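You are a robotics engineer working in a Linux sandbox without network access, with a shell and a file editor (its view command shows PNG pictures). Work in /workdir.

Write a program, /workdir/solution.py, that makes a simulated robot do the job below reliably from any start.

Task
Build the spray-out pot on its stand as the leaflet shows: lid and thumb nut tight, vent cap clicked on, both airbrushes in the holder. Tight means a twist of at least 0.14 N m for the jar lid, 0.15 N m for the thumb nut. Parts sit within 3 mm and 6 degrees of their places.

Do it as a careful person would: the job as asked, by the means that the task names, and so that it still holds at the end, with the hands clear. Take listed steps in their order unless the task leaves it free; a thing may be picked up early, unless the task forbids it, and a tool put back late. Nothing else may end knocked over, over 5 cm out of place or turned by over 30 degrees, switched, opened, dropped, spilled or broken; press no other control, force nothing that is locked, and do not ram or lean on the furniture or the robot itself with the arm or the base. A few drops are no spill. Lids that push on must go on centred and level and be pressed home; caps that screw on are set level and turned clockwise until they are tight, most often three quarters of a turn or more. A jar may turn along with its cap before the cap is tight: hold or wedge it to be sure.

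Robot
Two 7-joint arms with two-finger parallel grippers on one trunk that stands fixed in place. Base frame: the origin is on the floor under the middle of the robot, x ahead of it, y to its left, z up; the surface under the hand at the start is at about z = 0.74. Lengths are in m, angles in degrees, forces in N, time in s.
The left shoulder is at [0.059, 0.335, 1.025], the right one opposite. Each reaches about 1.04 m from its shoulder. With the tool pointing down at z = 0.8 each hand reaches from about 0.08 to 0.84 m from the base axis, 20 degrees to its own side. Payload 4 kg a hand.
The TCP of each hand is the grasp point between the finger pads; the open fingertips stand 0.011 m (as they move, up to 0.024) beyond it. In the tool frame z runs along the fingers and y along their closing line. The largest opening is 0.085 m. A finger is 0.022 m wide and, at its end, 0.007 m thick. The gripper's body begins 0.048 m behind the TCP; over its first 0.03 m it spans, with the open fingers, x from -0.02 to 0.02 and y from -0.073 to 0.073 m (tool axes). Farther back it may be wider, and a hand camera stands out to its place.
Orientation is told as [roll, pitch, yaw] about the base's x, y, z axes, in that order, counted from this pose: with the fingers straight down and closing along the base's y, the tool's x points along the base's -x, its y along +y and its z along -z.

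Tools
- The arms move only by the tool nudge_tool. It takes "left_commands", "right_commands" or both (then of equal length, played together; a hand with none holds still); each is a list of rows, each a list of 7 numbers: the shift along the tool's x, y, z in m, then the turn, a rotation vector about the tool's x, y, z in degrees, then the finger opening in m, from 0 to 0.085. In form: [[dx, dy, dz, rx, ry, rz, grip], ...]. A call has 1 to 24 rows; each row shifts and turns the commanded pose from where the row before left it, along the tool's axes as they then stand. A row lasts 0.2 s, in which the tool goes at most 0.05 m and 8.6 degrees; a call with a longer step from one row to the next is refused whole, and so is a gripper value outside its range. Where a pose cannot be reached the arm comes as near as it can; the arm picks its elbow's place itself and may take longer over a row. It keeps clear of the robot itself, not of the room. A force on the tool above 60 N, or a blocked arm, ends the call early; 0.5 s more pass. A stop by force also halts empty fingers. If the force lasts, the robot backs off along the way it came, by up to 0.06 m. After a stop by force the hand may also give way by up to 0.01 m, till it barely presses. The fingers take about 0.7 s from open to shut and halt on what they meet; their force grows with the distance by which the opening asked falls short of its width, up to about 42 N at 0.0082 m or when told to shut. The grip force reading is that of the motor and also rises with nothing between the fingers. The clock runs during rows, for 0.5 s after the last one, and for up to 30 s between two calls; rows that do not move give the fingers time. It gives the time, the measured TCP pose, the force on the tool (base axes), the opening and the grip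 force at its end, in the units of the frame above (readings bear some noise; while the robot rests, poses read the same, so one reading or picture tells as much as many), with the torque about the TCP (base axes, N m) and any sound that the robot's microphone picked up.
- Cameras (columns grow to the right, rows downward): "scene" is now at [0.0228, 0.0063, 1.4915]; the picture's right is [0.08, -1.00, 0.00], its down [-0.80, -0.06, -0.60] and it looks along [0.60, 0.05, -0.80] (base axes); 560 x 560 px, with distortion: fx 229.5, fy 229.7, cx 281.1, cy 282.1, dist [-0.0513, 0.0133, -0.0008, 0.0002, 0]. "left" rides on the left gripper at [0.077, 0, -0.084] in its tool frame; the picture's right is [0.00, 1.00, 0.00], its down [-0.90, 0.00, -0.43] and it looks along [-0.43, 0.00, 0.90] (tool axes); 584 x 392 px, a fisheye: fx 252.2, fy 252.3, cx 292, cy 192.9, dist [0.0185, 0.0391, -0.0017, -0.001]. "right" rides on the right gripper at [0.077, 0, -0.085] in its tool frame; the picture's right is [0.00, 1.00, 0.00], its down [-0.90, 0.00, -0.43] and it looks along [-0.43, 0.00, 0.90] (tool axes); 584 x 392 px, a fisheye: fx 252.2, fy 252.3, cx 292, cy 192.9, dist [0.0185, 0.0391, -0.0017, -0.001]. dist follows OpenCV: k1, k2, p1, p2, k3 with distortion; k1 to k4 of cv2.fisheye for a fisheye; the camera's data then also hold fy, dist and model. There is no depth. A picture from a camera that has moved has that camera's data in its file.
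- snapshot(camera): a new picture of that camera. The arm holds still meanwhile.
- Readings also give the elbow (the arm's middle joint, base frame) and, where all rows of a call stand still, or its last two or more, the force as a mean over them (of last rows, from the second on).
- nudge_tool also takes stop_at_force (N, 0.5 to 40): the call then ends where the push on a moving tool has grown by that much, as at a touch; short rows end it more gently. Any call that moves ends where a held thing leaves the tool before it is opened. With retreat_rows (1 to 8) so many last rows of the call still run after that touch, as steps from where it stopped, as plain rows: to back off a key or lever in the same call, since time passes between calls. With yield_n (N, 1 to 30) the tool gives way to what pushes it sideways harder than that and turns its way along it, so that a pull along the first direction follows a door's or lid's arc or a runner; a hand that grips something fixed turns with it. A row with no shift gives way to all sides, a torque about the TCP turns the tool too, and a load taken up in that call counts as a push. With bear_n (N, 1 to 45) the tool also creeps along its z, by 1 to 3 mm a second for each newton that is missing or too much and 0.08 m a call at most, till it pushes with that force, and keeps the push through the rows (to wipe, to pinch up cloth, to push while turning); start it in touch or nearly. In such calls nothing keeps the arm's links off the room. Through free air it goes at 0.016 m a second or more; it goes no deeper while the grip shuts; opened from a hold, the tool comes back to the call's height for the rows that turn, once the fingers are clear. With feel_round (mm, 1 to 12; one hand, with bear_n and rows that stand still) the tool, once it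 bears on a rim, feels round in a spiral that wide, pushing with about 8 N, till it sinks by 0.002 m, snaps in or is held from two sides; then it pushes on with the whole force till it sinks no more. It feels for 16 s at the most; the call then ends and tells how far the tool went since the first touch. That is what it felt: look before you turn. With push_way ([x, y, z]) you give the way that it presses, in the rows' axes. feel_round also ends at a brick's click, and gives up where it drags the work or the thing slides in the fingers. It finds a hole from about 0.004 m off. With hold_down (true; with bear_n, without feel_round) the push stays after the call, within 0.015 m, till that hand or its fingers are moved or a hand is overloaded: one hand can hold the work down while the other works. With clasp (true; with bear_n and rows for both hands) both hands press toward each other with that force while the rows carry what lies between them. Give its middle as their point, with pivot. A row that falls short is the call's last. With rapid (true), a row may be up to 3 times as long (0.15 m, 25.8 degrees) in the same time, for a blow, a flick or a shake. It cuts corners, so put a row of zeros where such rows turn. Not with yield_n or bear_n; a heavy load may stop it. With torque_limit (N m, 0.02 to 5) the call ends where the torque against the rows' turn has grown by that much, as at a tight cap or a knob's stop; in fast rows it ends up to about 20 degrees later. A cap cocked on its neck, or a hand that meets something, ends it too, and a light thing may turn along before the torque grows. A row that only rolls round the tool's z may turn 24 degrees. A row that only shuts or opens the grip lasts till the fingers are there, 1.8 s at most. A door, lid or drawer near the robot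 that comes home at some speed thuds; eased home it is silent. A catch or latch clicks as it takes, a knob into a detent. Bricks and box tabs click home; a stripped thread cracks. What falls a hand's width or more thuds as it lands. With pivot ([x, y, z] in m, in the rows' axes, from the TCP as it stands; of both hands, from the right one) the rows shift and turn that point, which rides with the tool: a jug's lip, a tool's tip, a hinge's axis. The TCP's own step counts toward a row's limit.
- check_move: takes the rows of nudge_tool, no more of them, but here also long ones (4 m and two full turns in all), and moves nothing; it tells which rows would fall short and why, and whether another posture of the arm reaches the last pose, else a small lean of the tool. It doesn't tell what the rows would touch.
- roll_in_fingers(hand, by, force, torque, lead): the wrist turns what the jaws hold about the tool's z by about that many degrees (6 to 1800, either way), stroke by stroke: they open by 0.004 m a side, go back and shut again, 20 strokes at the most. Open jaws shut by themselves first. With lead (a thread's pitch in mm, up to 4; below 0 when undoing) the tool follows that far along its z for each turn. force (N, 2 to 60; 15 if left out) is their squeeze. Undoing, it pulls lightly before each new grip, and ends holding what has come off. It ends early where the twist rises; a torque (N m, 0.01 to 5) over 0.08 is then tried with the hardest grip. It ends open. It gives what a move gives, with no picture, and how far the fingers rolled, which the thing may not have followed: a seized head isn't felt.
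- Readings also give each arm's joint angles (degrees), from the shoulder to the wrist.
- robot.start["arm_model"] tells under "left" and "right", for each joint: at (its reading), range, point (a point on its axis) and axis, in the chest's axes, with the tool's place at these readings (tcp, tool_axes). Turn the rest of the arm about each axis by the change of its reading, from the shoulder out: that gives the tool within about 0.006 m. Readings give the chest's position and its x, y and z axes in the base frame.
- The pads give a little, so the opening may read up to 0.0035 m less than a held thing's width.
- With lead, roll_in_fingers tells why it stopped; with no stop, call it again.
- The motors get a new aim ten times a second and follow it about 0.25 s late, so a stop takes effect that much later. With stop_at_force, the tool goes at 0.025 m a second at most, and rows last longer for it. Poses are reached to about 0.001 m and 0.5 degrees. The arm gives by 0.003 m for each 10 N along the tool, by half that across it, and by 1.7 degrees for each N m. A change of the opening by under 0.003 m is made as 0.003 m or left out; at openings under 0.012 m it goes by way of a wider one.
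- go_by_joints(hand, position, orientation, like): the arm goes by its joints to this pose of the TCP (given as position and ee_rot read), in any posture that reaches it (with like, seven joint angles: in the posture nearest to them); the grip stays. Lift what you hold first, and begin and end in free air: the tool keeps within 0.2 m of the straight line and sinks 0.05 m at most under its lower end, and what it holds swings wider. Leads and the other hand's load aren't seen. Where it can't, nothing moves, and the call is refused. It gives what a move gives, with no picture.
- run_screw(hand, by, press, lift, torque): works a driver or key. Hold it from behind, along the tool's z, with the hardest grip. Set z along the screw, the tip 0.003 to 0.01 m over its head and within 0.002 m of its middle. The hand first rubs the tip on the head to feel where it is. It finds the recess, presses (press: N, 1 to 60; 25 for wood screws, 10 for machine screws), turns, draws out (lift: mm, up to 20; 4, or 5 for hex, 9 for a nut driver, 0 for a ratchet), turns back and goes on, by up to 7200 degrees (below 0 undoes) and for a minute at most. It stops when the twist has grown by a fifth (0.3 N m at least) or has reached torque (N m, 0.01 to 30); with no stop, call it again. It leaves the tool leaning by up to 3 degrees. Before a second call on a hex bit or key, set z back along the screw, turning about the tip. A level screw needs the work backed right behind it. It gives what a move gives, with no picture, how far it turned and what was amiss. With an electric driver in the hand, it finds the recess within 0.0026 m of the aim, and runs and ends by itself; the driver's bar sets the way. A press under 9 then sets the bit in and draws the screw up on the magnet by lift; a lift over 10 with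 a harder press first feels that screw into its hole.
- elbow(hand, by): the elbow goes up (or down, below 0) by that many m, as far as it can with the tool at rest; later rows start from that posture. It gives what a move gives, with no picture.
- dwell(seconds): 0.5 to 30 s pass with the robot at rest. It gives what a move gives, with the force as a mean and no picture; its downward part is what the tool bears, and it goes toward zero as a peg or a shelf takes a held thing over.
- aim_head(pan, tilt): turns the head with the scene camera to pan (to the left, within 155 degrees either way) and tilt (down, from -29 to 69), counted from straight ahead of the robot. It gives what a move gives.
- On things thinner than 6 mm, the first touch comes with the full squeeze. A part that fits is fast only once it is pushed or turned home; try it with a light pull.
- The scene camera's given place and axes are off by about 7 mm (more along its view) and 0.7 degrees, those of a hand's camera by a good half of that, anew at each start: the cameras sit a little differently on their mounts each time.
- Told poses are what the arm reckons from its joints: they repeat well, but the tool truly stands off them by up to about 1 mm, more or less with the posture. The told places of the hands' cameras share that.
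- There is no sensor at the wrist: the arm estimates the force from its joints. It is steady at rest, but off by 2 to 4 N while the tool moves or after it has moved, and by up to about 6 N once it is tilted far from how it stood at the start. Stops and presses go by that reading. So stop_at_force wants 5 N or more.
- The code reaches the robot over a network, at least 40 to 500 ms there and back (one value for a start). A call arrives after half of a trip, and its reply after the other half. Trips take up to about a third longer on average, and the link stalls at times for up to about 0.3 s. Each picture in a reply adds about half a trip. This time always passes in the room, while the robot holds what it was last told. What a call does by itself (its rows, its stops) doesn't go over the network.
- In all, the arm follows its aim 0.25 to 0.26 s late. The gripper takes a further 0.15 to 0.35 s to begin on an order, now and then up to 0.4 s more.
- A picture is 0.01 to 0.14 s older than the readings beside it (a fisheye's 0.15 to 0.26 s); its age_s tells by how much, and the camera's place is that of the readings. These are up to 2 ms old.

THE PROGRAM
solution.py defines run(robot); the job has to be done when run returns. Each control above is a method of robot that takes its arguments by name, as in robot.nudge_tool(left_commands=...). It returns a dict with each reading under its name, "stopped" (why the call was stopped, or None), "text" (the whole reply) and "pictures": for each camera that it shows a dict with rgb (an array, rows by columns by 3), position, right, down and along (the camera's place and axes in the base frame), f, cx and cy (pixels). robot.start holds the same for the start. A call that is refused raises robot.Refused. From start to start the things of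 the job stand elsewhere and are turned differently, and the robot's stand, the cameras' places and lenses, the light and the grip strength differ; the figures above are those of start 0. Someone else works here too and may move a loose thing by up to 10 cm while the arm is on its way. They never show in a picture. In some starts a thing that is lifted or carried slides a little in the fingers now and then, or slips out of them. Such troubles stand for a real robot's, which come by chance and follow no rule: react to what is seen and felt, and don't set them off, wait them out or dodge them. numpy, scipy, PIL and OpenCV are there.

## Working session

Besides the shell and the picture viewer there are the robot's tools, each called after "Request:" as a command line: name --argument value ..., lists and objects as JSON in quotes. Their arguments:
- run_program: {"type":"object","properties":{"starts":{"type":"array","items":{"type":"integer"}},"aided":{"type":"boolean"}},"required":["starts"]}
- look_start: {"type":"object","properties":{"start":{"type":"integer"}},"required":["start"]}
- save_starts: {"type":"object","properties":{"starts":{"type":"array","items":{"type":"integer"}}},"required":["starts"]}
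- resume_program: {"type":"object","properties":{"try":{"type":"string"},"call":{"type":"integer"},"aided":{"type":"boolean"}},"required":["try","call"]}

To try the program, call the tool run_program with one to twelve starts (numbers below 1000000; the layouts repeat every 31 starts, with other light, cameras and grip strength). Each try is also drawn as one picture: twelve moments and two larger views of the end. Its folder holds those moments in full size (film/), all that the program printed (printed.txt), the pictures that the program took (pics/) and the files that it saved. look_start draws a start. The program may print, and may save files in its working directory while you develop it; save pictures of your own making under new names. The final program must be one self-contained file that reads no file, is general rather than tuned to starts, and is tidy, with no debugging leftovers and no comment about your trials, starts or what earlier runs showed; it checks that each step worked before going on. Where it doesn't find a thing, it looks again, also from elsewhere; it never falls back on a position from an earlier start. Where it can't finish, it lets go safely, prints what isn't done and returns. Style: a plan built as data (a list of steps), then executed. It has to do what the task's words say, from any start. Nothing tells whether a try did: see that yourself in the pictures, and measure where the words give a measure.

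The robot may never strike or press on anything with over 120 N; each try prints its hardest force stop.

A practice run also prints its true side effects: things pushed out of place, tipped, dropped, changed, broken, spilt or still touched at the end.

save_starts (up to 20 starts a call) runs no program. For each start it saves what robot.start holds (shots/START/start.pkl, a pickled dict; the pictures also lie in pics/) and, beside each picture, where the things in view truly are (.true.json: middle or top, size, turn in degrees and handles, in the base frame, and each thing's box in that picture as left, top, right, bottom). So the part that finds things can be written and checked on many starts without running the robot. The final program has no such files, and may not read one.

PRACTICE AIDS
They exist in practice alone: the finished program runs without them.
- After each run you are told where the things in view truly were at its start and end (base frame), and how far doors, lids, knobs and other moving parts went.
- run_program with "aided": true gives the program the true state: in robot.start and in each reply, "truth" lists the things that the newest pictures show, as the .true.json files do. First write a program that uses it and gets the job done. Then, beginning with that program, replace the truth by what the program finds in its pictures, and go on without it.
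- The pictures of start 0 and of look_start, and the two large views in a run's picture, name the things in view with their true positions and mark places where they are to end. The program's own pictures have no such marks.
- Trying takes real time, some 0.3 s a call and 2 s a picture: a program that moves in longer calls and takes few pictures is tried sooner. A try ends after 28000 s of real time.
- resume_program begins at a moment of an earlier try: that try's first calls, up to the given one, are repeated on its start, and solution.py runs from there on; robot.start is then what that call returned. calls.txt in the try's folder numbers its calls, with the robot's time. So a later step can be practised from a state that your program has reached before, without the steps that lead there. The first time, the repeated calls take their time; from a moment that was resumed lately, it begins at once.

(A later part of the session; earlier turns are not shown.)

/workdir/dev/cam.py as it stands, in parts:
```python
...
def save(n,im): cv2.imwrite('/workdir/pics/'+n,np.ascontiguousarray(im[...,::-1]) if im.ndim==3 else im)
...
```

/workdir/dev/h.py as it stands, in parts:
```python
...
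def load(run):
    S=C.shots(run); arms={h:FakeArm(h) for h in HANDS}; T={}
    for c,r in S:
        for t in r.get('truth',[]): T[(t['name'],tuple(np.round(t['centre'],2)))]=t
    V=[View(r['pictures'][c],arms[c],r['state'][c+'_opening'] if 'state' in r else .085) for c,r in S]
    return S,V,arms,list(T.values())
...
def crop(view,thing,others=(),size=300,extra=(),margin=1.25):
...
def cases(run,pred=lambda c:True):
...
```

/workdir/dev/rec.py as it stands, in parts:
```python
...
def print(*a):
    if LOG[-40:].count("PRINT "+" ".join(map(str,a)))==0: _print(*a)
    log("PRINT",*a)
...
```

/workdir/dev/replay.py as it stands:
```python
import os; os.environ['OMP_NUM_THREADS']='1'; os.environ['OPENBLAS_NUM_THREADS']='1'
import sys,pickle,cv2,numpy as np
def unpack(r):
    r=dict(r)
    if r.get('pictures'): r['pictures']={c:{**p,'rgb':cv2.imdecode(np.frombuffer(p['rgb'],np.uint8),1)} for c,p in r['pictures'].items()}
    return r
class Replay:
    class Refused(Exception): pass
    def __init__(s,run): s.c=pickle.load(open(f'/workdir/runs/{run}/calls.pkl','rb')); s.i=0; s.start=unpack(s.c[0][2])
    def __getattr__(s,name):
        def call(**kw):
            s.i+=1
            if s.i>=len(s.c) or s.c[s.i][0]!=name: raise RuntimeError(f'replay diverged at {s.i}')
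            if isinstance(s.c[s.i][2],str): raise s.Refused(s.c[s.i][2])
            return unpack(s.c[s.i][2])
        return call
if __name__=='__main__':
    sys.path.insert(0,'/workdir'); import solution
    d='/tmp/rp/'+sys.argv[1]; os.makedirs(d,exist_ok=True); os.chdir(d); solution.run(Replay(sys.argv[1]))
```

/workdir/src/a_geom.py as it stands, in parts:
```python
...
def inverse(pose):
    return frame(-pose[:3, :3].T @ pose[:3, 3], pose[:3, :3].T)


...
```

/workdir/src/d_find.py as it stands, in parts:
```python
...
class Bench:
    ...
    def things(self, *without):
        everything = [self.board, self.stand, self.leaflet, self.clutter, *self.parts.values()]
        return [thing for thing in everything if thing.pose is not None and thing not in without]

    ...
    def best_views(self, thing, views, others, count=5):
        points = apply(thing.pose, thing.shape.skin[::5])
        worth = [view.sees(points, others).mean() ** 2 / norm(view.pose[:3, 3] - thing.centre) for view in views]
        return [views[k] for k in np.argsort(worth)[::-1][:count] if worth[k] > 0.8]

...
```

Request:
run_program --starts '[11,18,19,21,23,24,25,26,27,28,29,30]' --aided true

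```text
start 11: the program ran to its end; ended at 1097 s after 567 calls; force stops 0; side effects: none; picture: runs/029_start11/film.png
truly, at the start (base frame, m): jar middle [0.692, 0.286, 0.78], turned 128.0 degrees; splash guard middle [0.475, 0.344, 0.759], turned 178.0 degrees; vent filter middle [0.592, 0.289, 0.754], turned -159.0 degrees; square post middle [0.708, -0.25, 0.8], turned -90.0 degrees; holder bar middle [0.753, 0.021, 0.752], turned -91.0 degrees; red-handled airbrush middle [0.573, -0.345, 0.749], turned 56.0 degrees; red-handled airbrush middle [0.566, -0.245, 0.78], turned -90.0 degrees; jar lid middle [0.469, 0.209, 0.763], turned -59.0 degrees; vent cap middle [0.619, 0.152, 0.756], turned -40.0 degrees; thumb nut middle [0.728, 0.119, 0.753], turned -160.0 degrees; pad box middle [0.523, 0.505, 0.754], turned -2.0 degrees; polish tin middle [0.513, 0.585, 0.753], turned -90.0 degrees; pot stand middle [0.563, 0.0, 0.765], turned -90.0 degrees; pot board middle [0.608, 0.0, 0.751], turned -90.0 degrees; lacquer bottle middle [0.548, 0.665, 0.777], turned -90.0 degrees
truly, at the end (base frame, m): jar middle [0.564, 0.061, 0.792], turned -102.0 degrees; square post middle [0.563, -0.058, 0.812], turned -89.0 degrees; holder bar middle [0.563, -0.059, 0.851], turned 92.0 degrees; red-handled airbrush middle [0.57, -0.099, 0.874], turned -90.0 degrees; red-handled airbrush middle [0.566, -0.019, 0.875], turned -87.0 degrees; jar lid middle [0.562, 0.061, 0.833], turned -89.0 degrees; vent cap middle [0.564, 0.061, 0.853], turned -89.0 degrees; thumb nut middle [0.563, -0.058, 0.862], turned 157.0 degrees; ink middle [0.488, -0.495, 0.777], turned -90.0 degrees; thinner middle [0.493, -0.565, 0.777], turned -90.0 degrees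; fixative middle [0.558, -0.53, 0.777], turned -90.0 degrees; pad box middle [0.523, 0.505, 0.754], turned -2.0 degrees; polish tin middle [0.513, 0.585, 0.753], turned -90.0 degrees; lacquer bottle middle [0.548, 0.665, 0.777], turned -90.0 degrees; folded white t-shirt middle [0.353, -0.71, 0.771], turned -89.0 degrees; folded white t-shirt middle [0.363, -0.706, 0.75], turned -91.0 degrees
truly, parts that move: brown carton right top flap turns from 90 (shut) to 0 (open) degrees: -0 at the start, -0 to -0 on the way, -0 at the end
done

start 18: the program ran to its end; ended at 1074 s after 570 calls; force stops 0; side effects: none; picture: runs/029_start18/film.png
truly, at the start (base frame, m): jar middle [0.734, 0.321, 0.78], turned -126.0 degrees; splash guard middle [0.587, 0.396, 0.759], turned -179.0 degrees; vent filter middle [0.631, 0.302, 0.754], turned -73.0 degrees; square post middle [0.708, -0.2, 0.8], turned -90.0 degrees; holder bar middle [0.716, -0.125, 0.754], turned -14.0 degrees; red-handled airbrush middle [0.54, -0.24, 0.753], turned 52.0 degrees; red-handled airbrush middle [0.448, -0.061, 0.75], turned -37.0 degrees; jar lid middle [0.572, 0.227, 0.763], turned 165.0 degrees; vent cap middle [0.709, 0.181, 0.756], turned 59.0 degrees; thumb nut middle [0.654, -0.018, 0.753], turned -8.0 degrees; pad box middle [0.523, 0.555, 0.754], turned -2.0 degrees; pot stand middle [0.563, 0.05, 0.765], turned -90.0 degrees; polish tin middle [0.513, 0.635, 0.753], turned -90.0 degrees; pot board middle [0.608, 0.05, 0.751], turned -90.0 degrees; ink middle [0.488, -0.445, 0.777], turned -90.0 degrees; lacquer bottle middle [0.548, 0.715, 0.777], turned -90.0 degrees
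truly, at the end (base frame, m): jar middle [0.564, 0.112, 0.792], turned 157.0 degrees; square post middle [0.563, -0.008, 0.812], turned -90.0 degrees; holder bar middle [0.563, -0.008, 0.851], turned 89.0 degrees; red-handled airbrush middle [0.568, -0.048, 0.874], turned -91.0 degrees; red-handled airbrush middle [0.568, 0.032, 0.875], turned -90.0 degrees; jar lid middle [0.561, 0.112, 0.833], turned -88.0 degrees; vent cap middle [0.564, 0.112, 0.853], turned 57.0 degrees; thumb nut middle [0.563, -0.008, 0.862], turned 4.0 degrees; thinner middle [0.493, -0.515, 0.777], turned -90.0 degrees; ink middle [0.488, -0.445, 0.777], turned -90.0 degrees; fixative middle [0.558, -0.48, 0.777], turned -90.0 degrees; pad box middle [0.523, 0.555, 0.754], turned -2.0 degrees; polish tin middle [0.513, 0.635, 0.753], turned -90.0 degrees; folded white t-shirt middle [0.353, -0.66, 0.771], turned -89.0 degrees; folded white t-shirt middle [0.363, -0.656, 0.75], turned -91.0 degrees; caddy middle [0.543, -0.665, 0.757], turned -90.0 degrees
set the thumb nut on the stud: the thumb nut has slipped out of the fingers
done

start 19: the program ran to its end; ended at 1183 s after 587 calls; force stops 0; side effects: none; picture: runs/029_start19/film.png
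truly, at the start (base frame, m): jar middle [0.701, 0.251, 0.78], turned 18.0 degrees; splash guard middle [0.434, 0.226, 0.759], turned -86.0 degrees; vent filter middle [0.531, 0.097, 0.754], turned -76.0 degrees; square post middle [0.708, -0.3, 0.8], turned -90.0 degrees; holder bar middle [0.707, -0.049, 0.754], turned 131.0 degrees; red-handled airbrush middle [0.442, -0.179, 0.749], turned 39.0 degrees; red-handled airbrush middle [0.514, -0.391, 0.749], turned 143.0 degrees; jar lid middle [0.593, 0.22, 0.763], turned 156.0 degrees; vent cap middle [0.683, -0.159, 0.756], turned 89.0 degrees; thumb nut middle [0.703, -0.263, 0.753], turned 172.0 degrees; pot stand middle [0.563, -0.05, 0.765], turned -90.0 degrees; pot board middle [0.608, -0.05, 0.751], turned -90.0 degrees; pad box middle [0.523, 0.455, 0.754], turned -2.0 degrees; ink middle [0.488, -0.545, 0.777], turned -90.0 degrees; pot leaflet middle [0.879, 0.058, 0.873], turned -89.0 degrees; polish tin middle [0.513, 0.535, 0.753], turned -90.0 degrees
truly, at the end (base frame, m): jar middle [0.564, 0.013, 0.792], turned -47.0 degrees; square post middle [0.562, -0.107, 0.812], turned -90.0 degrees; holder bar middle [0.562, -0.107, 0.851], turned 89.0 degrees; red-handled airbrush middle [0.566, -0.147, 0.875], turned -92.0 degrees; red-handled airbrush middle [0.566, -0.067, 0.875], turned -90.0 degrees; jar lid middle [0.561, 0.013, 0.833], turned -90.0 degrees; vent cap middle [0.564, 0.013, 0.853], turned 104.0 degrees; thumb nut middle [0.562, -0.107, 0.862], turned -153.0 degrees; ink middle [0.488, -0.545, 0.777], turned -90.0 degrees; thinner middle [0.493, -0.615, 0.777], turned -90.0 degrees; polish tin middle [0.513, 0.535, 0.753], turned -90.0 degrees; pad box middle [0.523, 0.455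, 0.754], turned -2.0 degrees; fixative middle [0.558, -0.58, 0.777], turned -90.0 degrees; lacquer bottle middle [0.548, 0.615, 0.777], turned -90.0 degrees; touch-up bottle middle [0.543, 0.685, 0.777], turned -90.0 degrees; brown carton right wall middle [0.363, 0.675, 0.744], turned to 2.0 degrees (shut 90.0, open 0.0)
truly, parts that move: brown carton right top flap turns from 90 (shut) to 0 (open) degrees: -0 at the start, -0 to -0 on the way, -0 at the end; brown carton right wall turns from 90 (shut) to 0 (open) degrees: 2 at the start, 2 to 2 on the way, 2 at the end
set the thumb nut on the stud: the thumb nut has slipped out of the fingers
set the second airbrush into the holder: the second airbrush has slipped out of the fingers
done

start 21: the program ran to its end; ended at 1062 s after 530 calls; force stops 0; side effects: none; picture: runs/029_start21/film.png
truly, at the start (base frame, m): jar middle [0.644, 0.348, 0.78], turned 20.0 degrees; splash guard middle [0.54, 0.212, 0.765], turned -112.0 degrees; vent filter middle [0.755, 0.313, 0.751], turned 139.0 degrees; square post middle [0.708, -0.2, 0.8], turned -90.0 degrees; holder bar middle [0.715, 0.052, 0.754], turned 42.0 degrees; red-handled airbrush middle [0.566, -0.125, 0.78], turned -90.0 degrees; red-handled airbrush middle [0.526, -0.272, 0.751], turned 50.0 degrees; jar lid middle [0.502, 0.299, 0.763], turned 40.0 degrees; vent cap middle [0.696, 0.208, 0.756], turned 153.0 degrees; thumb nut middle [0.698, -0.126, 0.753], turned 93.0 degrees; pot stand middle [0.563, 0.05, 0.765], turned -90.0 degrees; pad box middle [0.523, 0.555, 0.754], turned -2.0 degrees; pot board middle [0.608, 0.05, 0.751], turned -90.0 degrees
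truly, at the end (base frame, m): jar middle [0.564, 0.113, 0.792], turned 65.0 degrees; square post middle [0.563, -0.008, 0.812], turned -90.0 degrees; holder bar middle [0.563, -0.008, 0.851], turned 89.0 degrees; red-handled airbrush middle [0.569, 0.033, 0.874], turned -89.0 degrees; red-handled airbrush middle [0.568, -0.048, 0.874], turned -91.0 degrees; jar lid middle [0.561, 0.113, 0.833], turned -89.0 degrees; vent cap middle [0.564, 0.113, 0.853], turned 123.0 degrees; thumb nut middle [0.563, -0.008, 0.862], turned 115.0 degrees; thinner middle [0.493, -0.515, 0.777], turned -90.0 degrees; ink middle [0.488, -0.445, 0.777], turned -90.0 degrees; fixative middle [0.558, -0.48, 0.777], turned -90.0 degrees; pad box middle [0.523, 0.555, 0.754], turned -2.0 degrees; polish tin middle [0.513, 0.635, 0.753], turned -90.0 degrees; folded white t-shirt middle [0.353, -0.66, 0.771], turned -89.0 degrees; folded white t-shirt middle [0.363, -0.656, 0.75], turned -91.0 degrees; caddy middle [0.543, -0.665, 0.757], turned -90.0 degrees
truly, parts that move: brown carton right top flap turns from 90 (shut) to 0 (open) degrees: -0 at the start, -0 to -0 on the way, -0 at the end
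done

start 23: the program ran to its end; ended at 1136 s after 540 calls; force stops 0; side effects: none; picture: runs/029_start23/film.png
truly, at the start (base frame, m): jar middle [0.748, 0.207, 0.78], turned 170.0 degrees; splash guard middle [0.573, 0.223, 0.762], turned -81.0 degrees; vent filter middle [0.649, 0.16, 0.754], turned 97.0 degrees; square post middle [0.758, -0.35, 0.8], turned -90.0 degrees; holder bar middle [0.738, -0.149, 0.754], turned -149.0 degrees; red-handled airbrush middle [0.505, -0.256, 0.751], turned 32.0 degrees; red-handled airbrush middle [0.62, -0.429, 0.75], turned 73.0 degrees; jar lid middle [0.525, 0.072, 0.763], turned 119.0 degrees; vent cap middle [0.706, 0.0, 0.756], turned -35.0 degrees; thumb nut middle [0.716, -0.286, 0.753], turned -142.0 degrees; pot stand middle [0.613, -0.1, 0.765], turned -90.0 degrees; ink middle [0.538, -0.595, 0.777], turned -90.0 degrees; pot board middle [0.658, -0.1, 0.751], turned -90.0 degrees; fixative middle [0.608, -0.63, 0.777], turned -90.0 degrees; thinner middle [0.543, -0.665, 0.777], turned -90.0 degrees; pad box middle [0.573, 0.405, 0.754], turned -2.0 degrees
truly, at the end (base frame, m): jar middle [0.614, -0.037, 0.792], turned 125.0 degrees; square post middle [0.613, -0.158, 0.812], turned -90.0 degrees; holder bar middle [0.613, -0.158, 0.851], turned -93.0 degrees; red-handled airbrush middle [0.616, -0.198, 0.874], turned -92.0 degrees; red-handled airbrush middle [0.619, -0.118, 0.875], turned -91.0 degrees; jar lid middle [0.612, -0.037, 0.833], turned -90.0 degrees; vent cap middle [0.614, -0.037, 0.853], turned -20.0 degrees; thumb nut middle [0.613, -0.158, 0.862], turned -133.0 degrees; ink middle [0.538, -0.595, 0.777], turned -90.0 degrees; polish tin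 middle [0.563, 0.485, 0.753], turned -90.0 degrees; lacquer bottle middle [0.598, 0.565, 0.777], turned -90.0 degrees; brown carton right wall middle [0.413, 0.625, 0.744], turned to 2.0 degrees (shut 90.0, open 0.0); pad box middle [0.573, 0.405, 0.754], turned -2.0 degrees; thinner middle [0.543, -0.665, 0.777], turned -90.0 degrees; brown carton back wall middle [0.413, 0.655, 0.751], turned to 178.0 degrees (shut 90.0, open 0.0); touch-up bottle middle [0.593, 0.635, 0.777], turned -90.0 degrees
truly, parts that move: brown carton right wall turns from 90 (shut) to 0 (open) degrees: 2 at the start, 2 to 2 on the way, 2 at the end; brown carton right top flap turns from 90 (shut) to 0 (open) degrees: -0 at the start, -0 to -0 on the way, -0 at the end; brown carton back wall turns from 90 (shut) to 0 (open) degrees: 178 at the start, 178 to 178 on the way, 178 at the end
done

start 24: the program ran to its end; ended at 1032 s after 526 calls; force stops 0; side effects: none; picture: runs/029_start24/film.png
truly, at the start (base frame, m): jar middle [0.712, 0.249, 0.78], turned -82.0 degrees; splash guard middle [0.438, 0.067, 0.759], turned -102.0 degrees; vent filter middle [0.49, 0.026, 0.754], turned 160.0 degrees; square post middle [0.708, -0.25, 0.8], turned -90.0 degrees; holder bar middle [0.665, 0.001, 0.754], turned -62.0 degrees; red-handled airbrush middle [0.566, -0.174, 0.78], turned -90.0 degrees; red-handled airbrush middle [0.447, -0.235, 0.75], turned -17.0 degrees; jar lid middle [0.494, 0.193, 0.763], turned 38.0 degrees; vent cap middle [0.692, 0.156, 0.756], turned 8.0 degrees; thumb nut middle [0.745, -0.043, 0.753], turned -98.0 degrees; pot stand middle [0.563, 0.0, 0.765], turned -90.0 degrees; pot board middle [0.608, 0.0, 0.751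], turned -90.0 degrees; ink middle [0.488, -0.495, 0.777], turned -90.0 degrees; pot leaflet middle [0.878, 0.007, 0.873], turned -91.0 degrees
truly, at the end (base frame, m): jar middle [0.564, 0.062, 0.792], turned -42.0 degrees; square post middle [0.563, -0.058, 0.812], turned -89.0 degrees; holder bar middle [0.563, -0.058, 0.851], turned -90.0 degrees; red-handled airbrush middle [0.569, -0.018, 0.874], turned -88.0 degrees; red-handled airbrush middle [0.569, -0.098, 0.874], turned -91.0 degrees; jar lid middle [0.562, 0.062, 0.833], turned -90.0 degrees; vent cap middle [0.564, 0.062, 0.853], turned -9.0 degrees; thumb nut middle [0.563, -0.058, 0.862], turned -77.0 degrees; ink middle [0.488, -0.495, 0.777], turned -90.0 degrees; thinner middle [0.493, -0.565, 0.777], turned -90.0 degrees; fixative middle [0.558, -0.53, 0.777], turned -90.0 degrees; pad box middle [0.523, 0.505, 0.754], turned -2.0 degrees; polish tin middle [0.513, 0.585, 0.753], turned -90.0 degrees; lacquer bottle middle [0.548, 0.665, 0.777], turned -90.0 degrees; folded white t-shirt middle [0.353, -0.71, 0.771], turned -89.0 degrees; folded white t-shirt middle [0.363, -0.706, 0.75], turned -91.0 degrees
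done

start 25: the program ran to its end; ended at 1052 s after 539 calls; force stops 0; side effects: none; picture: runs/029_start25/film.png
truly, at the start (base frame, m): jar middle [0.728, 0.205, 0.78], turned -90.0 degrees; splash guard middle [0.643, 0.21, 0.765], turned -90.0 degrees; vent filter middle [0.533, 0.117, 0.754], turned -136.0 degrees; square post middle [0.758, -0.3, 0.8], turned -90.0 degrees; holder bar middle [0.737, 0.014, 0.754], turned -134.0 degrees; red-handled airbrush middle [0.61, -0.367, 0.752], turned 131.0 degrees; red-handled airbrush middle [0.616, -0.294, 0.78], turned -90.0 degrees; jar lid middle [0.596, 0.125, 0.763], turned -90.0 degrees; vent cap middle [0.717, 0.096, 0.756], turned -17.0 degrees; thumb nut middle [0.793, -0.128, 0.753], turned -9.0 degrees; pad box middle [0.573, 0.455, 0.754], turned -2.0 degrees; pot stand middle [0.613, -0.05, 0.765], turned -90.0 degrees; polish tin middle [0.563, 0.535, 0.753], turned -90.0 degrees; pot board middle [0.658, -0.05, 0.751], turned -90.0 degrees
truly, at the end (base frame, m): jar middle [0.614, 0.013, 0.792], turned 66.0 degrees; square post middle [0.613, -0.108, 0.812], turned -89.0 degrees; holder bar middle [0.613, -0.108, 0.851], turned -91.0 degrees; red-handled airbrush middle [0.618, -0.148, 0.874], turned -92.0 degrees; red-handled airbrush middle [0.619, -0.067, 0.875], turned -89.0 degrees; jar lid middle [0.611, 0.013, 0.833], turned -90.0 degrees; vent cap middle [0.614, 0.013, 0.853], turned -29.0 degrees; thumb nut middle [0.613, -0.108, 0.862], turned 19.0 degrees; ink middle [0.538, -0.545, 0.777], turned -90.0 degrees; thinner middle [0.543, -0.615, 0.777], turned -90.0 degrees; polish tin middle [0.563, 0.535, 0.753], turned -90.0 degrees; pad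 box middle [0.573, 0.455, 0.754], turned -2.0 degrees; fixative middle [0.608, -0.58, 0.777], turned -90.0 degrees; lacquer bottle middle [0.598, 0.615, 0.777], turned -90.0 degrees; brown carton right wall middle [0.413, 0.675, 0.744], turned to 2.0 degrees (shut 90.0, open 0.0); touch-up bottle middle [0.593, 0.685, 0.777], turned -90.0 degrees
truly, parts that move: brown carton right wall turns from 90 (shut) to 0 (open) degrees: 2 at the start, 2 to 2 on the way, 2 at the end; brown carton right top flap turns from 90 (shut) to 0 (open) degrees: -0 at the start, -0 to -0 on the way, -0 at the end
set the filter into the lid: the filter is no longer where it was
done

start 26: the program ran to its end; ended at 1055 s after 522 calls; force stops 0; side effects: none; picture: runs/029_start26/film.png
truly, at the start (base frame, m): jar middle [0.732, 0.286, 0.78], turned -162.0 degrees; splash guard middle [0.514, 0.205, 0.765], turned 106.0 degrees; vent filter middle [0.482, 0.043, 0.754], turned 44.0 degrees; square post middle [0.708, -0.2, 0.8], turned -90.0 degrees; holder bar middle [0.726, 0.18, 0.754], turned 108.0 degrees; red-handled airbrush middle [0.592, -0.279, 0.751], turned -90.0 degrees; red-handled airbrush middle [0.566, -0.195, 0.78], turned -90.0 degrees; jar lid middle [0.522, 0.294, 0.763], turned 171.0 degrees; vent cap middle [0.617, 0.227, 0.756], turned -144.0 degrees; thumb nut middle [0.697, -0.001, 0.753], turned 110.0 degrees; pot stand middle [0.563, 0.05, 0.765], turned -90.0 degrees; pot board middle [0.608, 0.05, 0.751], turned -90.0 degrees; pad box middle [0.523, 0.555, 0.754], turned -2.0 degrees; polish tin middle [0.513, 0.635, 0.753], turned -90.0 degrees; pot leaflet middle [0.878, 0.05, 0.873], turned -90.0 degrees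; ink middle [0.488, -0.445, 0.777], turned -90.0 degrees
truly, at the end (base frame, m): jar middle [0.563, 0.112, 0.792], turned 133.0 degrees; square post middle [0.563, -0.008, 0.812], turned -90.0 degrees; holder bar middle [0.563, -0.008, 0.851], turned 89.0 degrees; red-handled airbrush middle [0.567, -0.047, 0.875], turned -91.0 degrees; red-handled airbrush middle [0.568, 0.032, 0.875], turned -91.0 degrees; jar lid middle [0.561, 0.112, 0.833], turned -88.0 degrees; vent cap middle [0.563, 0.112, 0.853], turned -158.0 degrees; thumb nut middle [0.562, -0.008, 0.862], turned 89.0 degrees; thinner middle [0.493, -0.515, 0.777], turned -90.0 degrees; ink middle [0.488, -0.445, 0.777], turned -90.0 degrees; fixative middle [0.558, -0.48, 0.777], turned -90.0 degrees; pad box middle [0.523, 0.555, 0.754], turned -2.0 degrees; polish tin middle [0.513, 0.635, 0.753], turned -90.0 degrees; folded white t-shirt middle [0.353, -0.66, 0.771], turned -89.0 degrees; folded white t-shirt middle [0.363, -0.656, 0.75], turned -91.0 degrees; caddy middle [0.543, -0.665, 0.757], turned -90.0 degrees
done

start 27: the program ran to its end; ended at 1202 s after 586 calls; force stops 0; side effects: none; picture: runs/029_start27/film.png
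truly, at the start (base frame, m): jar middle [0.548, 0.261, 0.78], turned 1.0 degrees; splash guard middle [0.441, 0.072, 0.759], turned -60.0 degrees; vent filter middle [0.631, 0.319, 0.751], turned -28.0 degrees; square post middle [0.708, -0.25, 0.8], turned -90.0 degrees; holder bar middle [0.684, -0.129, 0.754], turned 36.0 degrees; red-handled airbrush middle [0.453, -0.196, 0.75], turned -77.0 degrees; red-handled airbrush middle [0.568, -0.317, 0.751], turned 59.0 degrees; jar lid middle [0.501, 0.173, 0.763], turned -23.0 degrees; vent cap middle [0.682, 0.179, 0.756], turned -176.0 degrees; thumb nut middle [0.71, 0.121, 0.753], turned 157.0 degrees; pad box middle [0.523, 0.505, 0.754], turned -2.0 degrees; pot stand middle [0.563, 0.0, 0.765], turned -90.0 degrees; pot board middle [0.608, 0.0, 0.751], turned -90.0 degrees; ink middle [0.488, -0.495, 0.777], turned -90.0 degrees; polish tin middle [0.513, 0.585, 0.753], turned -90.0 degrees; fixative middle [0.558, -0.53, 0.777], turned -90.0 degrees
truly, at the end (base frame, m): jar middle [0.563, 0.063, 0.792], turned 117.0 degrees; square post middle [0.563, -0.057, 0.812], turned -89.0 degrees; holder bar middle [0.563, -0.057, 0.851], turned 92.0 degrees; red-handled airbrush middle [0.566, -0.017, 0.875], turned -89.0 degrees; red-handled airbrush middle [0.57, -0.097, 0.874], turned -91.0 degrees; jar lid middle [0.561, 0.063, 0.833], turned -90.0 degrees; vent cap middle [0.563, 0.063, 0.853], turned 142.0 degrees; thumb nut middle [0.563, -0.057, 0.862], turned 159.0 degrees; ink middle [0.488, -0.495, 0.777], turned -90.0 degrees; thinner middle [0.493, -0.565, 0.777], turned -90.0 degrees; fixative middle [0.558, -0.53, 0.777], turned -90.0 degrees; pad box middle [0.523, 0.505, 0.754], turned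 -2.0 degrees; polish tin middle [0.513, 0.585, 0.753], turned -90.0 degrees; lacquer bottle middle [0.548, 0.665, 0.777], turned -90.0 degrees; folded white t-shirt middle [0.353, -0.71, 0.771], turned -89.0 degrees; folded white t-shirt middle [0.363, -0.706, 0.75], turned -91.0 degrees
truly, parts that move: brown carton right top flap turns from 90 (shut) to 0 (open) degrees: -0 at the start, -0 to -0 on the way, -0 at the end; brown carton right wall turns from 90 (shut) to 0 (open) degrees: 2 at the start, 2 to 2 on the way, 2 at the end
set the holder bar on the post: the holder bar is no longer where it was
done

start 28: the program ran to its end; ended at 1185 s after 483 calls; force stops 0; side effects: none; picture: runs/029_start28/film.png
truly, at the start (base frame, m): jar middle [0.74, 0.294, 0.78], turned 8.0 degrees; splash guard middle [0.588, 0.294, 0.765], turned -47.0 degrees; vent filter middle [0.511, 0.067, 0.752], turned 8.0 degrees; square post middle [0.758, -0.25, 0.8], turned -90.0 degrees; holder bar middle [0.694, 0.034, 0.754], turned 92.0 degrees; red-handled airbrush middle [0.616, -0.175, 0.78], turned -90.0 degrees; red-handled airbrush middle [0.618, -0.373, 0.747], turned 9.0 degrees; jar lid middle [0.537, 0.202, 0.763], turned -131.0 degrees; vent cap middle [0.733, 0.204, 0.756], turned 51.0 degrees; thumb nut middle [0.767, -0.09, 0.753], turned 41.0 degrees; pot stand middle [0.613, 0.0, 0.765], turned -90.0 degrees; pad box middle [0.573, 0.505, 0.754], turned -2.0 degrees; pot board middle [0.658, 0.0, 0.751], turned -90.0 degrees
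truly, at the end (base frame, m): jar middle [0.613, 0.062, 0.792], turned -125.0 degrees; square post middle [0.613, -0.058, 0.812], turned -92.0 degrees; holder bar middle [0.613, -0.058, 0.851], turned 85.0 degrees; red-handled airbrush middle [0.592, -0.146, 0.753], turned -58.0 degrees; red-handled airbrush middle [0.618, -0.373, 0.747], turned 9.0 degrees; jar lid middle [0.611, 0.062, 0.833], turned -90.0 degrees; vent cap middle [0.613, 0.062, 0.853], turned 34.0 degrees; thumb nut middle [0.613, -0.058, 0.862], turned 70.0 degrees; ink middle [0.538, -0.495, 0.777], turned -90.0 degrees; thinner middle [0.543, -0.565, 0.777], turned -90.0 degrees; pad box middle [0.573, 0.505, 0.754], turned -2.0 degrees; fixative middle [0.608, -0.53, 0.777], turned -90.0 degrees; polish tin middle [0.563, 0.585, 0.753], turned -90.0 degrees; folded white t-shirt middle [0.403, -0.71, 0.771], turned -89.0 degrees; lacquer bottle middle [0.598, 0.665, 0.777], turned -90.0 degrees; folded white t-shirt middle [0.413, -0.706, 0.75], turned -91.0 degrees
truly, parts that move: brown carton right wall turns from 90 (shut) to 0 (open) degrees: 2 at the start, 2 to 2 on the way, 2 at the end; brown carton right top flap turns from 90 (shut) to 0 (open) degrees: -0 at the start, -0 to -0 on the way, -0 at the end
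hang the splash guard into the jar: the splash guard is no longer where it was
set the first airbrush into the holder: the first airbrush has slipped out of the fingers
set the first airbrush into the holder: the first airbrush cannot be taken to a better place
FAILED set the first airbrush into the holder
NOT DONE

start 29: the program ran to its end; ended at 1070 s after 504 calls; force stops 0; side effects: none; picture: runs/029_start29/film.png
truly, at the start (base frame, m): jar middle [0.774, 0.27, 0.78], turned -34.0 degrees; splash guard middle [0.645, 0.294, 0.765], turned -19.0 degrees; vent filter middle [0.519, 0.1, 0.754], turned 51.0 degrees; square post middle [0.758, -0.25, 0.8], turned -90.0 degrees; holder bar middle [0.696, 0.099, 0.754], turned -105.0 degrees; red-handled airbrush middle [0.616, -0.174, 0.78], turned -90.0 degrees; red-handled airbrush middle [0.616, -0.244, 0.78], turned -90.0 degrees; jar lid middle [0.559, 0.189, 0.763], turned -167.0 degrees; vent cap middle [0.792, -0.001, 0.756], turned 17.0 degrees; thumb nut middle [0.775, 0.102, 0.753], turned 73.0 degrees; pot stand middle [0.613, 0.0, 0.765], turned -90.0 degrees; pot board middle [0.658, 0.0, 0.751], turned -90.0 degrees; ink middle [0.538, -0.495, 0.777], turned -90.0 degrees; pad box middle [0.573, 0.505, 0.754], turned -2.0 degrees; fixative middle [0.608, -0.53, 0.777], turned -90.0 degrees
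truly, at the end (base frame, m): jar middle [0.614, 0.063, 0.792], turned -153.0 degrees; square post middle [0.613, -0.058, 0.812], turned -90.0 degrees; holder bar middle [0.612, -0.058, 0.851], turned -91.0 degrees; red-handled airbrush middle [0.617, -0.098, 0.874], turned -91.0 degrees; red-handled airbrush middle [0.617, -0.018, 0.875], turned -89.0 degrees; jar lid middle [0.612, 0.063, 0.833], turned -89.0 degrees; vent cap middle [0.614, 0.063, 0.853], turned 49.0 degrees; thumb nut middle [0.612, -0.058, 0.862], turned 41.0 degrees; ink middle [0.538, -0.495, 0.777], turned -90.0 degrees; thinner middle [0.543, -0.565, 0.777], turned -90.0 degrees; fixative middle [0.608, -0.53, 0.777], turned -90.0 degrees; pad box middle [0.573, 0.505, 0.754], turned -2.0 degrees; polish tin middle [0.563, 0.585, 0.753], turned -90.0 degrees; folded white t-shirt middle [0.403, -0.71, 0.771], turned -89.0 degrees; lacquer bottle middle [0.598, 0.665, 0.777], turned -90.0 degrees; folded white t-shirt middle [0.413, -0.705, 0.75], turned -91.0 degrees
truly, parts that move: brown carton right wall turns from 90 (shut) to 0 (open) degrees: 2 at the start, 2 to 2 on the way, 2 at the end
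set the holder bar on the post: the holder bar is no longer where it was
done

start 30: the program ran to its end; ended at 1192 s after 552 calls; force stops 0; side effects: none; picture: runs/029_start30/film.png
truly, at the start (base frame, m): jar middle [0.667, 0.226, 0.78], turned 21.0 degrees; splash guard middle [0.524, 0.186, 0.765], turned -23.0 degrees; vent filter middle [0.533, 0.076, 0.754], turned 76.0 degrees; square post middle [0.758, -0.3, 0.8], turned -90.0 degrees; holder bar middle [0.782, 0.077, 0.754], turned 96.0 degrees; red-handled airbrush middle [0.616, -0.225, 0.78], turned -90.0 degrees; red-handled airbrush middle [0.618, -0.407, 0.747], turned -168.0 degrees; jar lid middle [0.608, 0.116, 0.763], turned -104.0 degrees; vent cap middle [0.72, 0.125, 0.756], turned -63.0 degrees; thumb nut middle [0.791, -0.21, 0.753], turned 54.0 degrees; pot stand middle [0.613, -0.05, 0.765], turned -90.0 degrees; pot board middle [0.658, -0.05, 0.751], turned -90.0 degrees; pad box middle [0.573, 0.455, 0.754], turned -2.0 degrees; ink middle [0.538, -0.545, 0.777], turned -90.0 degrees; polish tin middle [0.563, 0.535, 0.753], turned -90.0 degrees
truly, at the end (base frame, m): jar middle [0.614, 0.011, 0.792], turned -158.0 degrees; square post middle [0.613, -0.109, 0.812], turned -89.0 degrees; holder bar middle [0.613, -0.109, 0.851], turned 89.0 degrees; red-handled airbrush middle [0.618, -0.069, 0.875], turned -88.0 degrees; red-handled airbrush middle [0.619, -0.149, 0.874], turned -91.0 degrees; jar lid middle [0.612, 0.011, 0.833], turned -87.0 degrees; vent cap middle [0.614, 0.011, 0.853], turned -70.0 degrees; thumb nut middle [0.613, -0.109, 0.862], turned 80.0 degrees; ink middle [0.538, -0.545, 0.777], turned -90.0 degrees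; thinner middle [0.543, -0.615, 0.777], turned -90.0 degrees; polish tin middle [0.563, 0.535, 0.753], turned -90.0 degrees; pad box middle [0.573, 0.455, 0.754], turned -2.0 degrees; fixative middle [0.608, -0.58, 0.777], turned -90.0 degrees; lacquer bottle middle [0.598, 0.615, 0.777], turned -90.0 degrees; brown carton right wall middle [0.413, 0.675, 0.744], turned to 2.0 degrees (shut 90.0, open 0.0); brown carton right top flap middle [0.495, 0.675, 0.744], turned to -0.0 degrees (shut 90.0, open 0.0)
truly, parts that move: brown carton right wall turns from 90 (shut) to 0 (open) degrees: 2 at the start, 2 to 2 on the way, 2 at the end; brown carton right top flap turns from 90 (shut) to 0 (open) degrees: -0 at the start, -0 to -0 on the way, -0 at the end
set the lid on the jar: the lid is no longer where it was
set the first airbrush into the holder: the first airbrush has slid in the fingers
done
```

```bash
cd /workdir && grep -nE "^(=====|PRINT|CHOOSE|FIND|CHECK|TWIST)" runs/029_start28/log.txt | awk -F: '$1>330' | cut -c1-210 | uniq -f3 | head -50
cd dev; cat > t20.py <<'EOF'
from h import *
run,name=sys.argv[1:3]; k=int(sys.argv[3]); margin=float(sys.argv[4]) if len(sys.argv)>4 else 1.8
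c,b,p,V=list(cases(run,lambda c:c['part']==name and c['kind']=='find'))[k]
print(np.round(inverse(b.board.pose)@p.pose,3))
V=b.best_views(p,V,b.things(p),4)
ims=[crop(v,p,b.things(p),450,margin=margin) for v in V]
while len(ims)<4: ims.append(ims[0]*0)
C.save('t20.png',np.vstack([np.hstack(ims[:2]),np.hstack(ims[2:])]))
EOF
python3 t20.py 029_start28 'first airbrush' -1
```

```text
331:CHECK vent cap True [ 0.5 -0.4 -1.3]
332:===== 8 298 t 532.0
334:CHOOSE post right cost 1.3 open 0.036 take-tilt 12 give-tilt 12 tool [-2.6  0.  77.9] postures [  0.646  53.922  -2.232 170.166] [  0.572  45.229  -8.369 144.826] 0.1s
364:CHECK post True [-0.1 -0.6 -1.2]
365:===== 9 326 t 577.0
367:CHOOSE holder bar right cost 4.9 open 0.034 take-tilt 24 give-tilt 24 tool [ 0.   5.4 28.3] postures [ 0.684 62.32  25.856 82.809] [ 0.586 55.635 28.399 90.461] 0.2s
398:CHECK holder bar True [-0.1  0.1  0.6]
399:===== 10 355 t 621.5
401:CHOOSE thumb nut right cost 1.6 open 0.047 take-tilt 12 give-tilt 12 tool [-0.  -2.5 28.6] postures [  0.686  58.238   3.043 193.876] [  0.589  53.593   8.818 221.055] 0.2s
431:CHECK thumb nut True [ 0.1 -0.1  0.8]
432:===== 11 383 t 661.0
450:TWIST thumb nut False proud -1.9
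459:TWIST thumb nut False proud -4.2
469:TWIST thumb nut True proud -5.0
478:TWIST thumb nut True proud -5.1
487:TWIST thumb nut True proud -5.0
489:===== 12 433 t 901.1
491:CHOOSE first airbrush right cost 2.0 open 0.045 take-tilt 25 give-tilt 22 tool [-34.4   6.1  41.8] postures [  0.519  47.54  -34.188 210.639] [  0.661  82.995 -20.89  223.122] 0.2s
505:PRINT set the first airbrush into the holder: the first airbrush has slipped out of the fingers
520:FIND first airbrush True [ 586.3 -145.1  754.3] tilt 85.1 yaw -1.0 [np.float64(0.59), np.float64(0.52), np.float64(0.31)] err [ 0.4 -0.7  0.9] true tilt 85 yaw -58.0 2.6s
521:CHOOSE first airbrush None 1.6s
522:CHOOSE first airbrush None 3.6s
523:CHOOSE first airbrush None 2.2s
524:CHOOSE first airbrush None 0.4s
527:CHOOSE first airbrush None 3.0s
528:CHOOSE first airbrush None 4.2s
529:CHOOSE first airbrush None 3.2s
530:CHOOSE first airbrush None 0.5s
533:CHOOSE first airbrush None 4.4s
534:CHOOSE first airbrush None 5.2s
535:CHOOSE first airbrush None 4.3s
536:PRINT set the first airbrush into the holder: the first airbrush cannot be taken to a better place
537:CHOOSE first airbrush None 1.4s
538:CHOOSE first airbrush None 3.3s
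539:CHOOSE first airbrush None 1.9s
540:CHOOSE first airbrush None 0.4s
543:CHOOSE first airbrush None 2.9s
544:CHOOSE first airbrush None 3.8s
545:CHOOSE first airbrush None 2.9s
546:CHOOSE first airbrush None 0.5s
549:CHOOSE first airbrush None 4.0s
550:CHOOSE first airbrush None 4.9s
551:CHOOSE first airbrush None 4.2s
552:PRINT set the first airbrush into the holder: the first airbrush cannot be taken to a better place
553:CHOOSE first airbrush None 1.5s
554:CHOOSE first airbrush None 3.4s
555:CHOOSE first airbrush None 2.0s
556:CHOOSE first airbrush None 0.4s
559:CHOOSE first airbrush None 3.1s
560:CHOOSE first airbrush None 4.1s
[[ 0.999 -0.044  0.019 -0.027]
 [-0.015  0.087  0.996 -0.145]
 [-0.045 -0.995  0.086  0.008]
 [ 0.     0.     0.     1.   ]]
```

View /workdir/pics/t20.png

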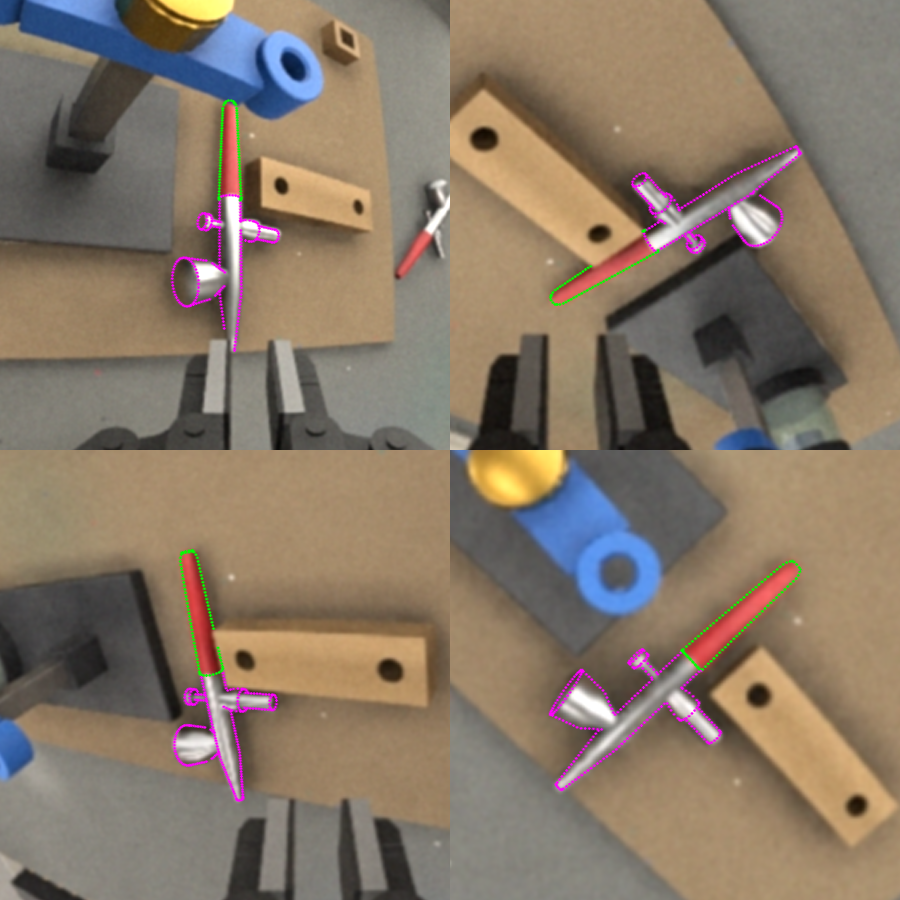

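```bash
cd /workdir && sed -n '491,505p' runs/029_start28/log.txt | cut -c1-230; cat > dev/t23.py <<'EOF'
import sys,pickle,glob
for run in sys.argv[1:]:
    calls=pickle.load(open(f'{run}/calls.pkl','rb')); ck=pickle.load(open(f'{run}/ck.pkl','rb'))
    out=[]
    for step in ('9','10','11','12','13','14','end'):
        if step not in ck: continue
        n=ck[step][0]; got={}
        for name,kw,r in calls[:n+1][::-1]:
            if name=='snapshot':
                for t in r.get('truth',[]):
                    got.setdefault(t['name'],t)
                if 'square post' in got and 'holder bar' in got: break
        f=lambda t:f"{(t['yaw']+45)%90-45:+.0f}/{t['tilt']}"
        if got: out.append(f"{step}: {f(got['square post'])} {f(got['holder bar']) if step!='9' else ''}")
    print(run[5:],' | '.join(out))
EOF
python3 dev/t23.py runs/029_* runs/027_start1[02457]
```

```text
CHOOSE first airbrush right cost 2.0 open 0.045 take-tilt 25 give-tilt 22 tool [-34.4   6.1  41.8] postures [  0.519  47.54  -34.188 210.639] [  0.661  82.995 -20.89  223.122] 0.2s
  #434 t904.4 nudge l n12  [0.5486, 0.2623, 0.9836] [17.2, 17.2, 151.8] F [-0.3, -0.5, 0.1] T [0.21, -0.22, 0.01] op 0.0125 0.1 
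  #435 t907.6 nudge l n13  [0.4485, 0.5006, 1.0291] [0.3, 0.3, 70.1] F [-0.2, -0.5, 0.5] T [0.08, -0.35, -0.05] op 0.0125 0.0 
  #436 t908.7 nudge r n1  [0.6127, -0.0578, 0.9172] [0.1, 0.1, 90.3] F [-1.7, -1.6, -2.3] T [0.18, -0.18, 0.04] op 0.0452 0.0 
  #437 t911.9 nudge r n12  [0.5827, -0.1175, 0.9171] [10.8, 6.6, 173.6] F [-0.8, 0.4, -0.2] T [-0.3, -0.04, -0.09] op 0.0452 0.1 
  #438 t914.9 nudge r n12  [0.5648, -0.1557, 0.9166] [17.7, -16.0, -103.0] F [-0.5, 1.7, -1.9] T [-0.42, 0.12, -0.12] op 0.0452 0.0 
  #439 t916.9 nudge r n3  [0.5641, -0.1575, 0.8484] [16.4, -18.7, -96.3] F [-1.0, 0.7, -2.1] T [-0.43, -0.05, -0.02] op 0.0452 0.1 
  #441 snap right
SHOWS ['pick'] first airbrush True [0.55] [ 610.9 -173.6  780.9] tilt 6.4 yaw -8.1 err [ 1.1 -0.5  0.1] true tilt 7 yaw -97.0
  #442 t919.0 nudge r n1  [0.5684, -0.1551, 0.8357] [15.7, -18.5, -103.3] F [-0.3, 1.2, -2.7] T [-0.45, 0.08, 0.14] op 0.0452 0.1 
  #443 t920.5 nudge r n4 {'stop_at_force': 9} [0.5726, -0.1623, 0.8183] [16.2, -18.5, -103.3] F [-0.5, 1.3, -1.8] T [-0.43, -0.04, -0.1] op 0.0452 0.0 
  #444 t921.9 nudge r n1  [0.5728, -0.1623, 0.8186] [16.3, -18.5, -103.3] F [-0.5, 1.3, -1.9] T [-0.48, -0.09, -0.09] op 0.0224 41.7 
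  #445 t924.1 nudge r n4  [0.5733, -0.1625, 0.846] [16.2, -18.5, -103.3] F [0.2, -0.3, -3.8] T [-0.29, -0.03, -0.23] op 0.0224 41.7 
  #446 t925.5 nudge r n9  [0.5733, -0.1613, 0.9735] [16.1, -18.6, -103.3] F [-1.2, 0.1, -1.0] T [-0.11, -0.06, -0.01] op 0.0 32.9 stopped in row 3 (right hand): the held thing left the tool
PRINT set the first airbrush into the holder: the first airbrush has slipped out of the fingers
029_start11 9: -1/0  | 10: +0/0 +0/0 | 11: +0/0 +0/0 | 12: -1/0 +0/0 | 13: +0/2 +2/2 | 14: +1/0 +2/0 | end: +1/0 +2/0
029_start18 9: +0/0  | 10: +0/0 +0/0 | 11: +0/0 +0/0 | 12: -1/0 -2/0 | 13: +0/2 -1/2 | 14: +0/0 -1/0 | end: +0/0 -1/0
029_start19 9: -1/0  | 10: -1/0 -1/0 | 11: -1/0 +0/0 | 12: -1/0 -1/0 | 13: +0/2 -1/2 | 14: +0/1 -1/1 | end: +0/1 -1/1
029_start21 9: +0/0  | 10: +0/0 +0/0 | 11: +0/0 -1/0 | 12: -3/0 -4/0 | 13: +0/1 -1/2 | 14: +0/0 -1/0 | end: +0/0 -1/0
029_start23 9: +0/0  | 10: +0/0 -1/0 | 11: +0/0 -1/0 | 12: -1/0 -4/0 | 13: +0/2 -2/2 | 14: +0/0 -3/0 | end: +0/0 -3/0
029_start24 9: +0/0  | 10: +0/0 +1/0 | 11: +0/0 +1/0 | 12: -2/0 -3/0 | 13: -2/1 -2/1 | 14: +1/0 +0/0 | end: +1/0 +0/0
029_start25 9: +0/0  | 10: +0/0 +0/0 | 11: +0/0 +1/0 | 12: -3/0 -4/0 | 13: +0/1 -2/1 | 14: +1/0 -1/0 | end: +1/0 -1/0
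029_start26 9: +0/0  | 10: +0/0 +1/0 | 11: +0/0 +1/0 | 12: -2/0 -2/0 | 13: +0/2 -1/2 | 14: +0/0 -1/0 | end: +0/0 -1/0
029_start27 9: +0/0  | 10: +0/0 +0/0 | 11: +1/0 +1/0 | 12: +0/0 +1/0 | 13: +0/2 +1/2 | 14: +1/0 +2/0 | end: +1/0 +2/0
029_start28 9: +0/0  | 10: +0/0 -1/0 | 11: +0/0 +0/0 | 12: -2/0 -5/0 | end: -2/0 -5/0
029_start29 9: +0/0  | 10: +0/0 -1/0 | 11: +0/0 +0/0 | 12: -1/0 -2/0 | 13: +0/2 -2/2 | 14: +0/1 -1/1 | end: +0/1 -1/1
029_start30 9: +0/0  | 10: +0/0 +0/0 | 11: +0/0 +0/0 | 12: -1/0 -3/0 | 13: +0/2 -1/2 | 14: +1/0 -1/0 | end: +1/0 -1/0
027_start10 9: +0/0  | 10: +0/0 +0/0 | 11: +0/0 +0/0 | 12: -1/0 -2/0 | 13: +0/2 -1/2 | 14: +0/1 -1/1 | end: +0/1 -1/1
027_start12 9: +0/0  | 10: +0/0 +0/0 | 11: +1/0 +2/0 | 12: -2/0 -3/0 | 13: +0/2 -1/2 | 14: +0/0 -1/0 | end: +0/0 -1/0
027_start14 9: +0/0  | 10: +0/0 +0/0 | 11: +0/0 +0/0 | 12: -3/0 -3/0 | 13: -1/1 -2/1 | 14: +0/1 -1/1 | end: +0/1 -1/1
027_start15 9: +0/0  | 10: +0/0 +0/0 | 11: +0/0 +0/0 | 12: -3/0 -4/0 | 13: +0/2 -1/2 | 14: +0/1 -1/1 | end: +0/1 -1/1
027_start17 9: +0/0  | 10: +0/0 +1/0 | 11: +0/0 +0/0 | 12: -3/0 -4/0 | 13: +0/2 -2/2 | 14: +0/0 -2/0 | end: +0/0 -2/0
```

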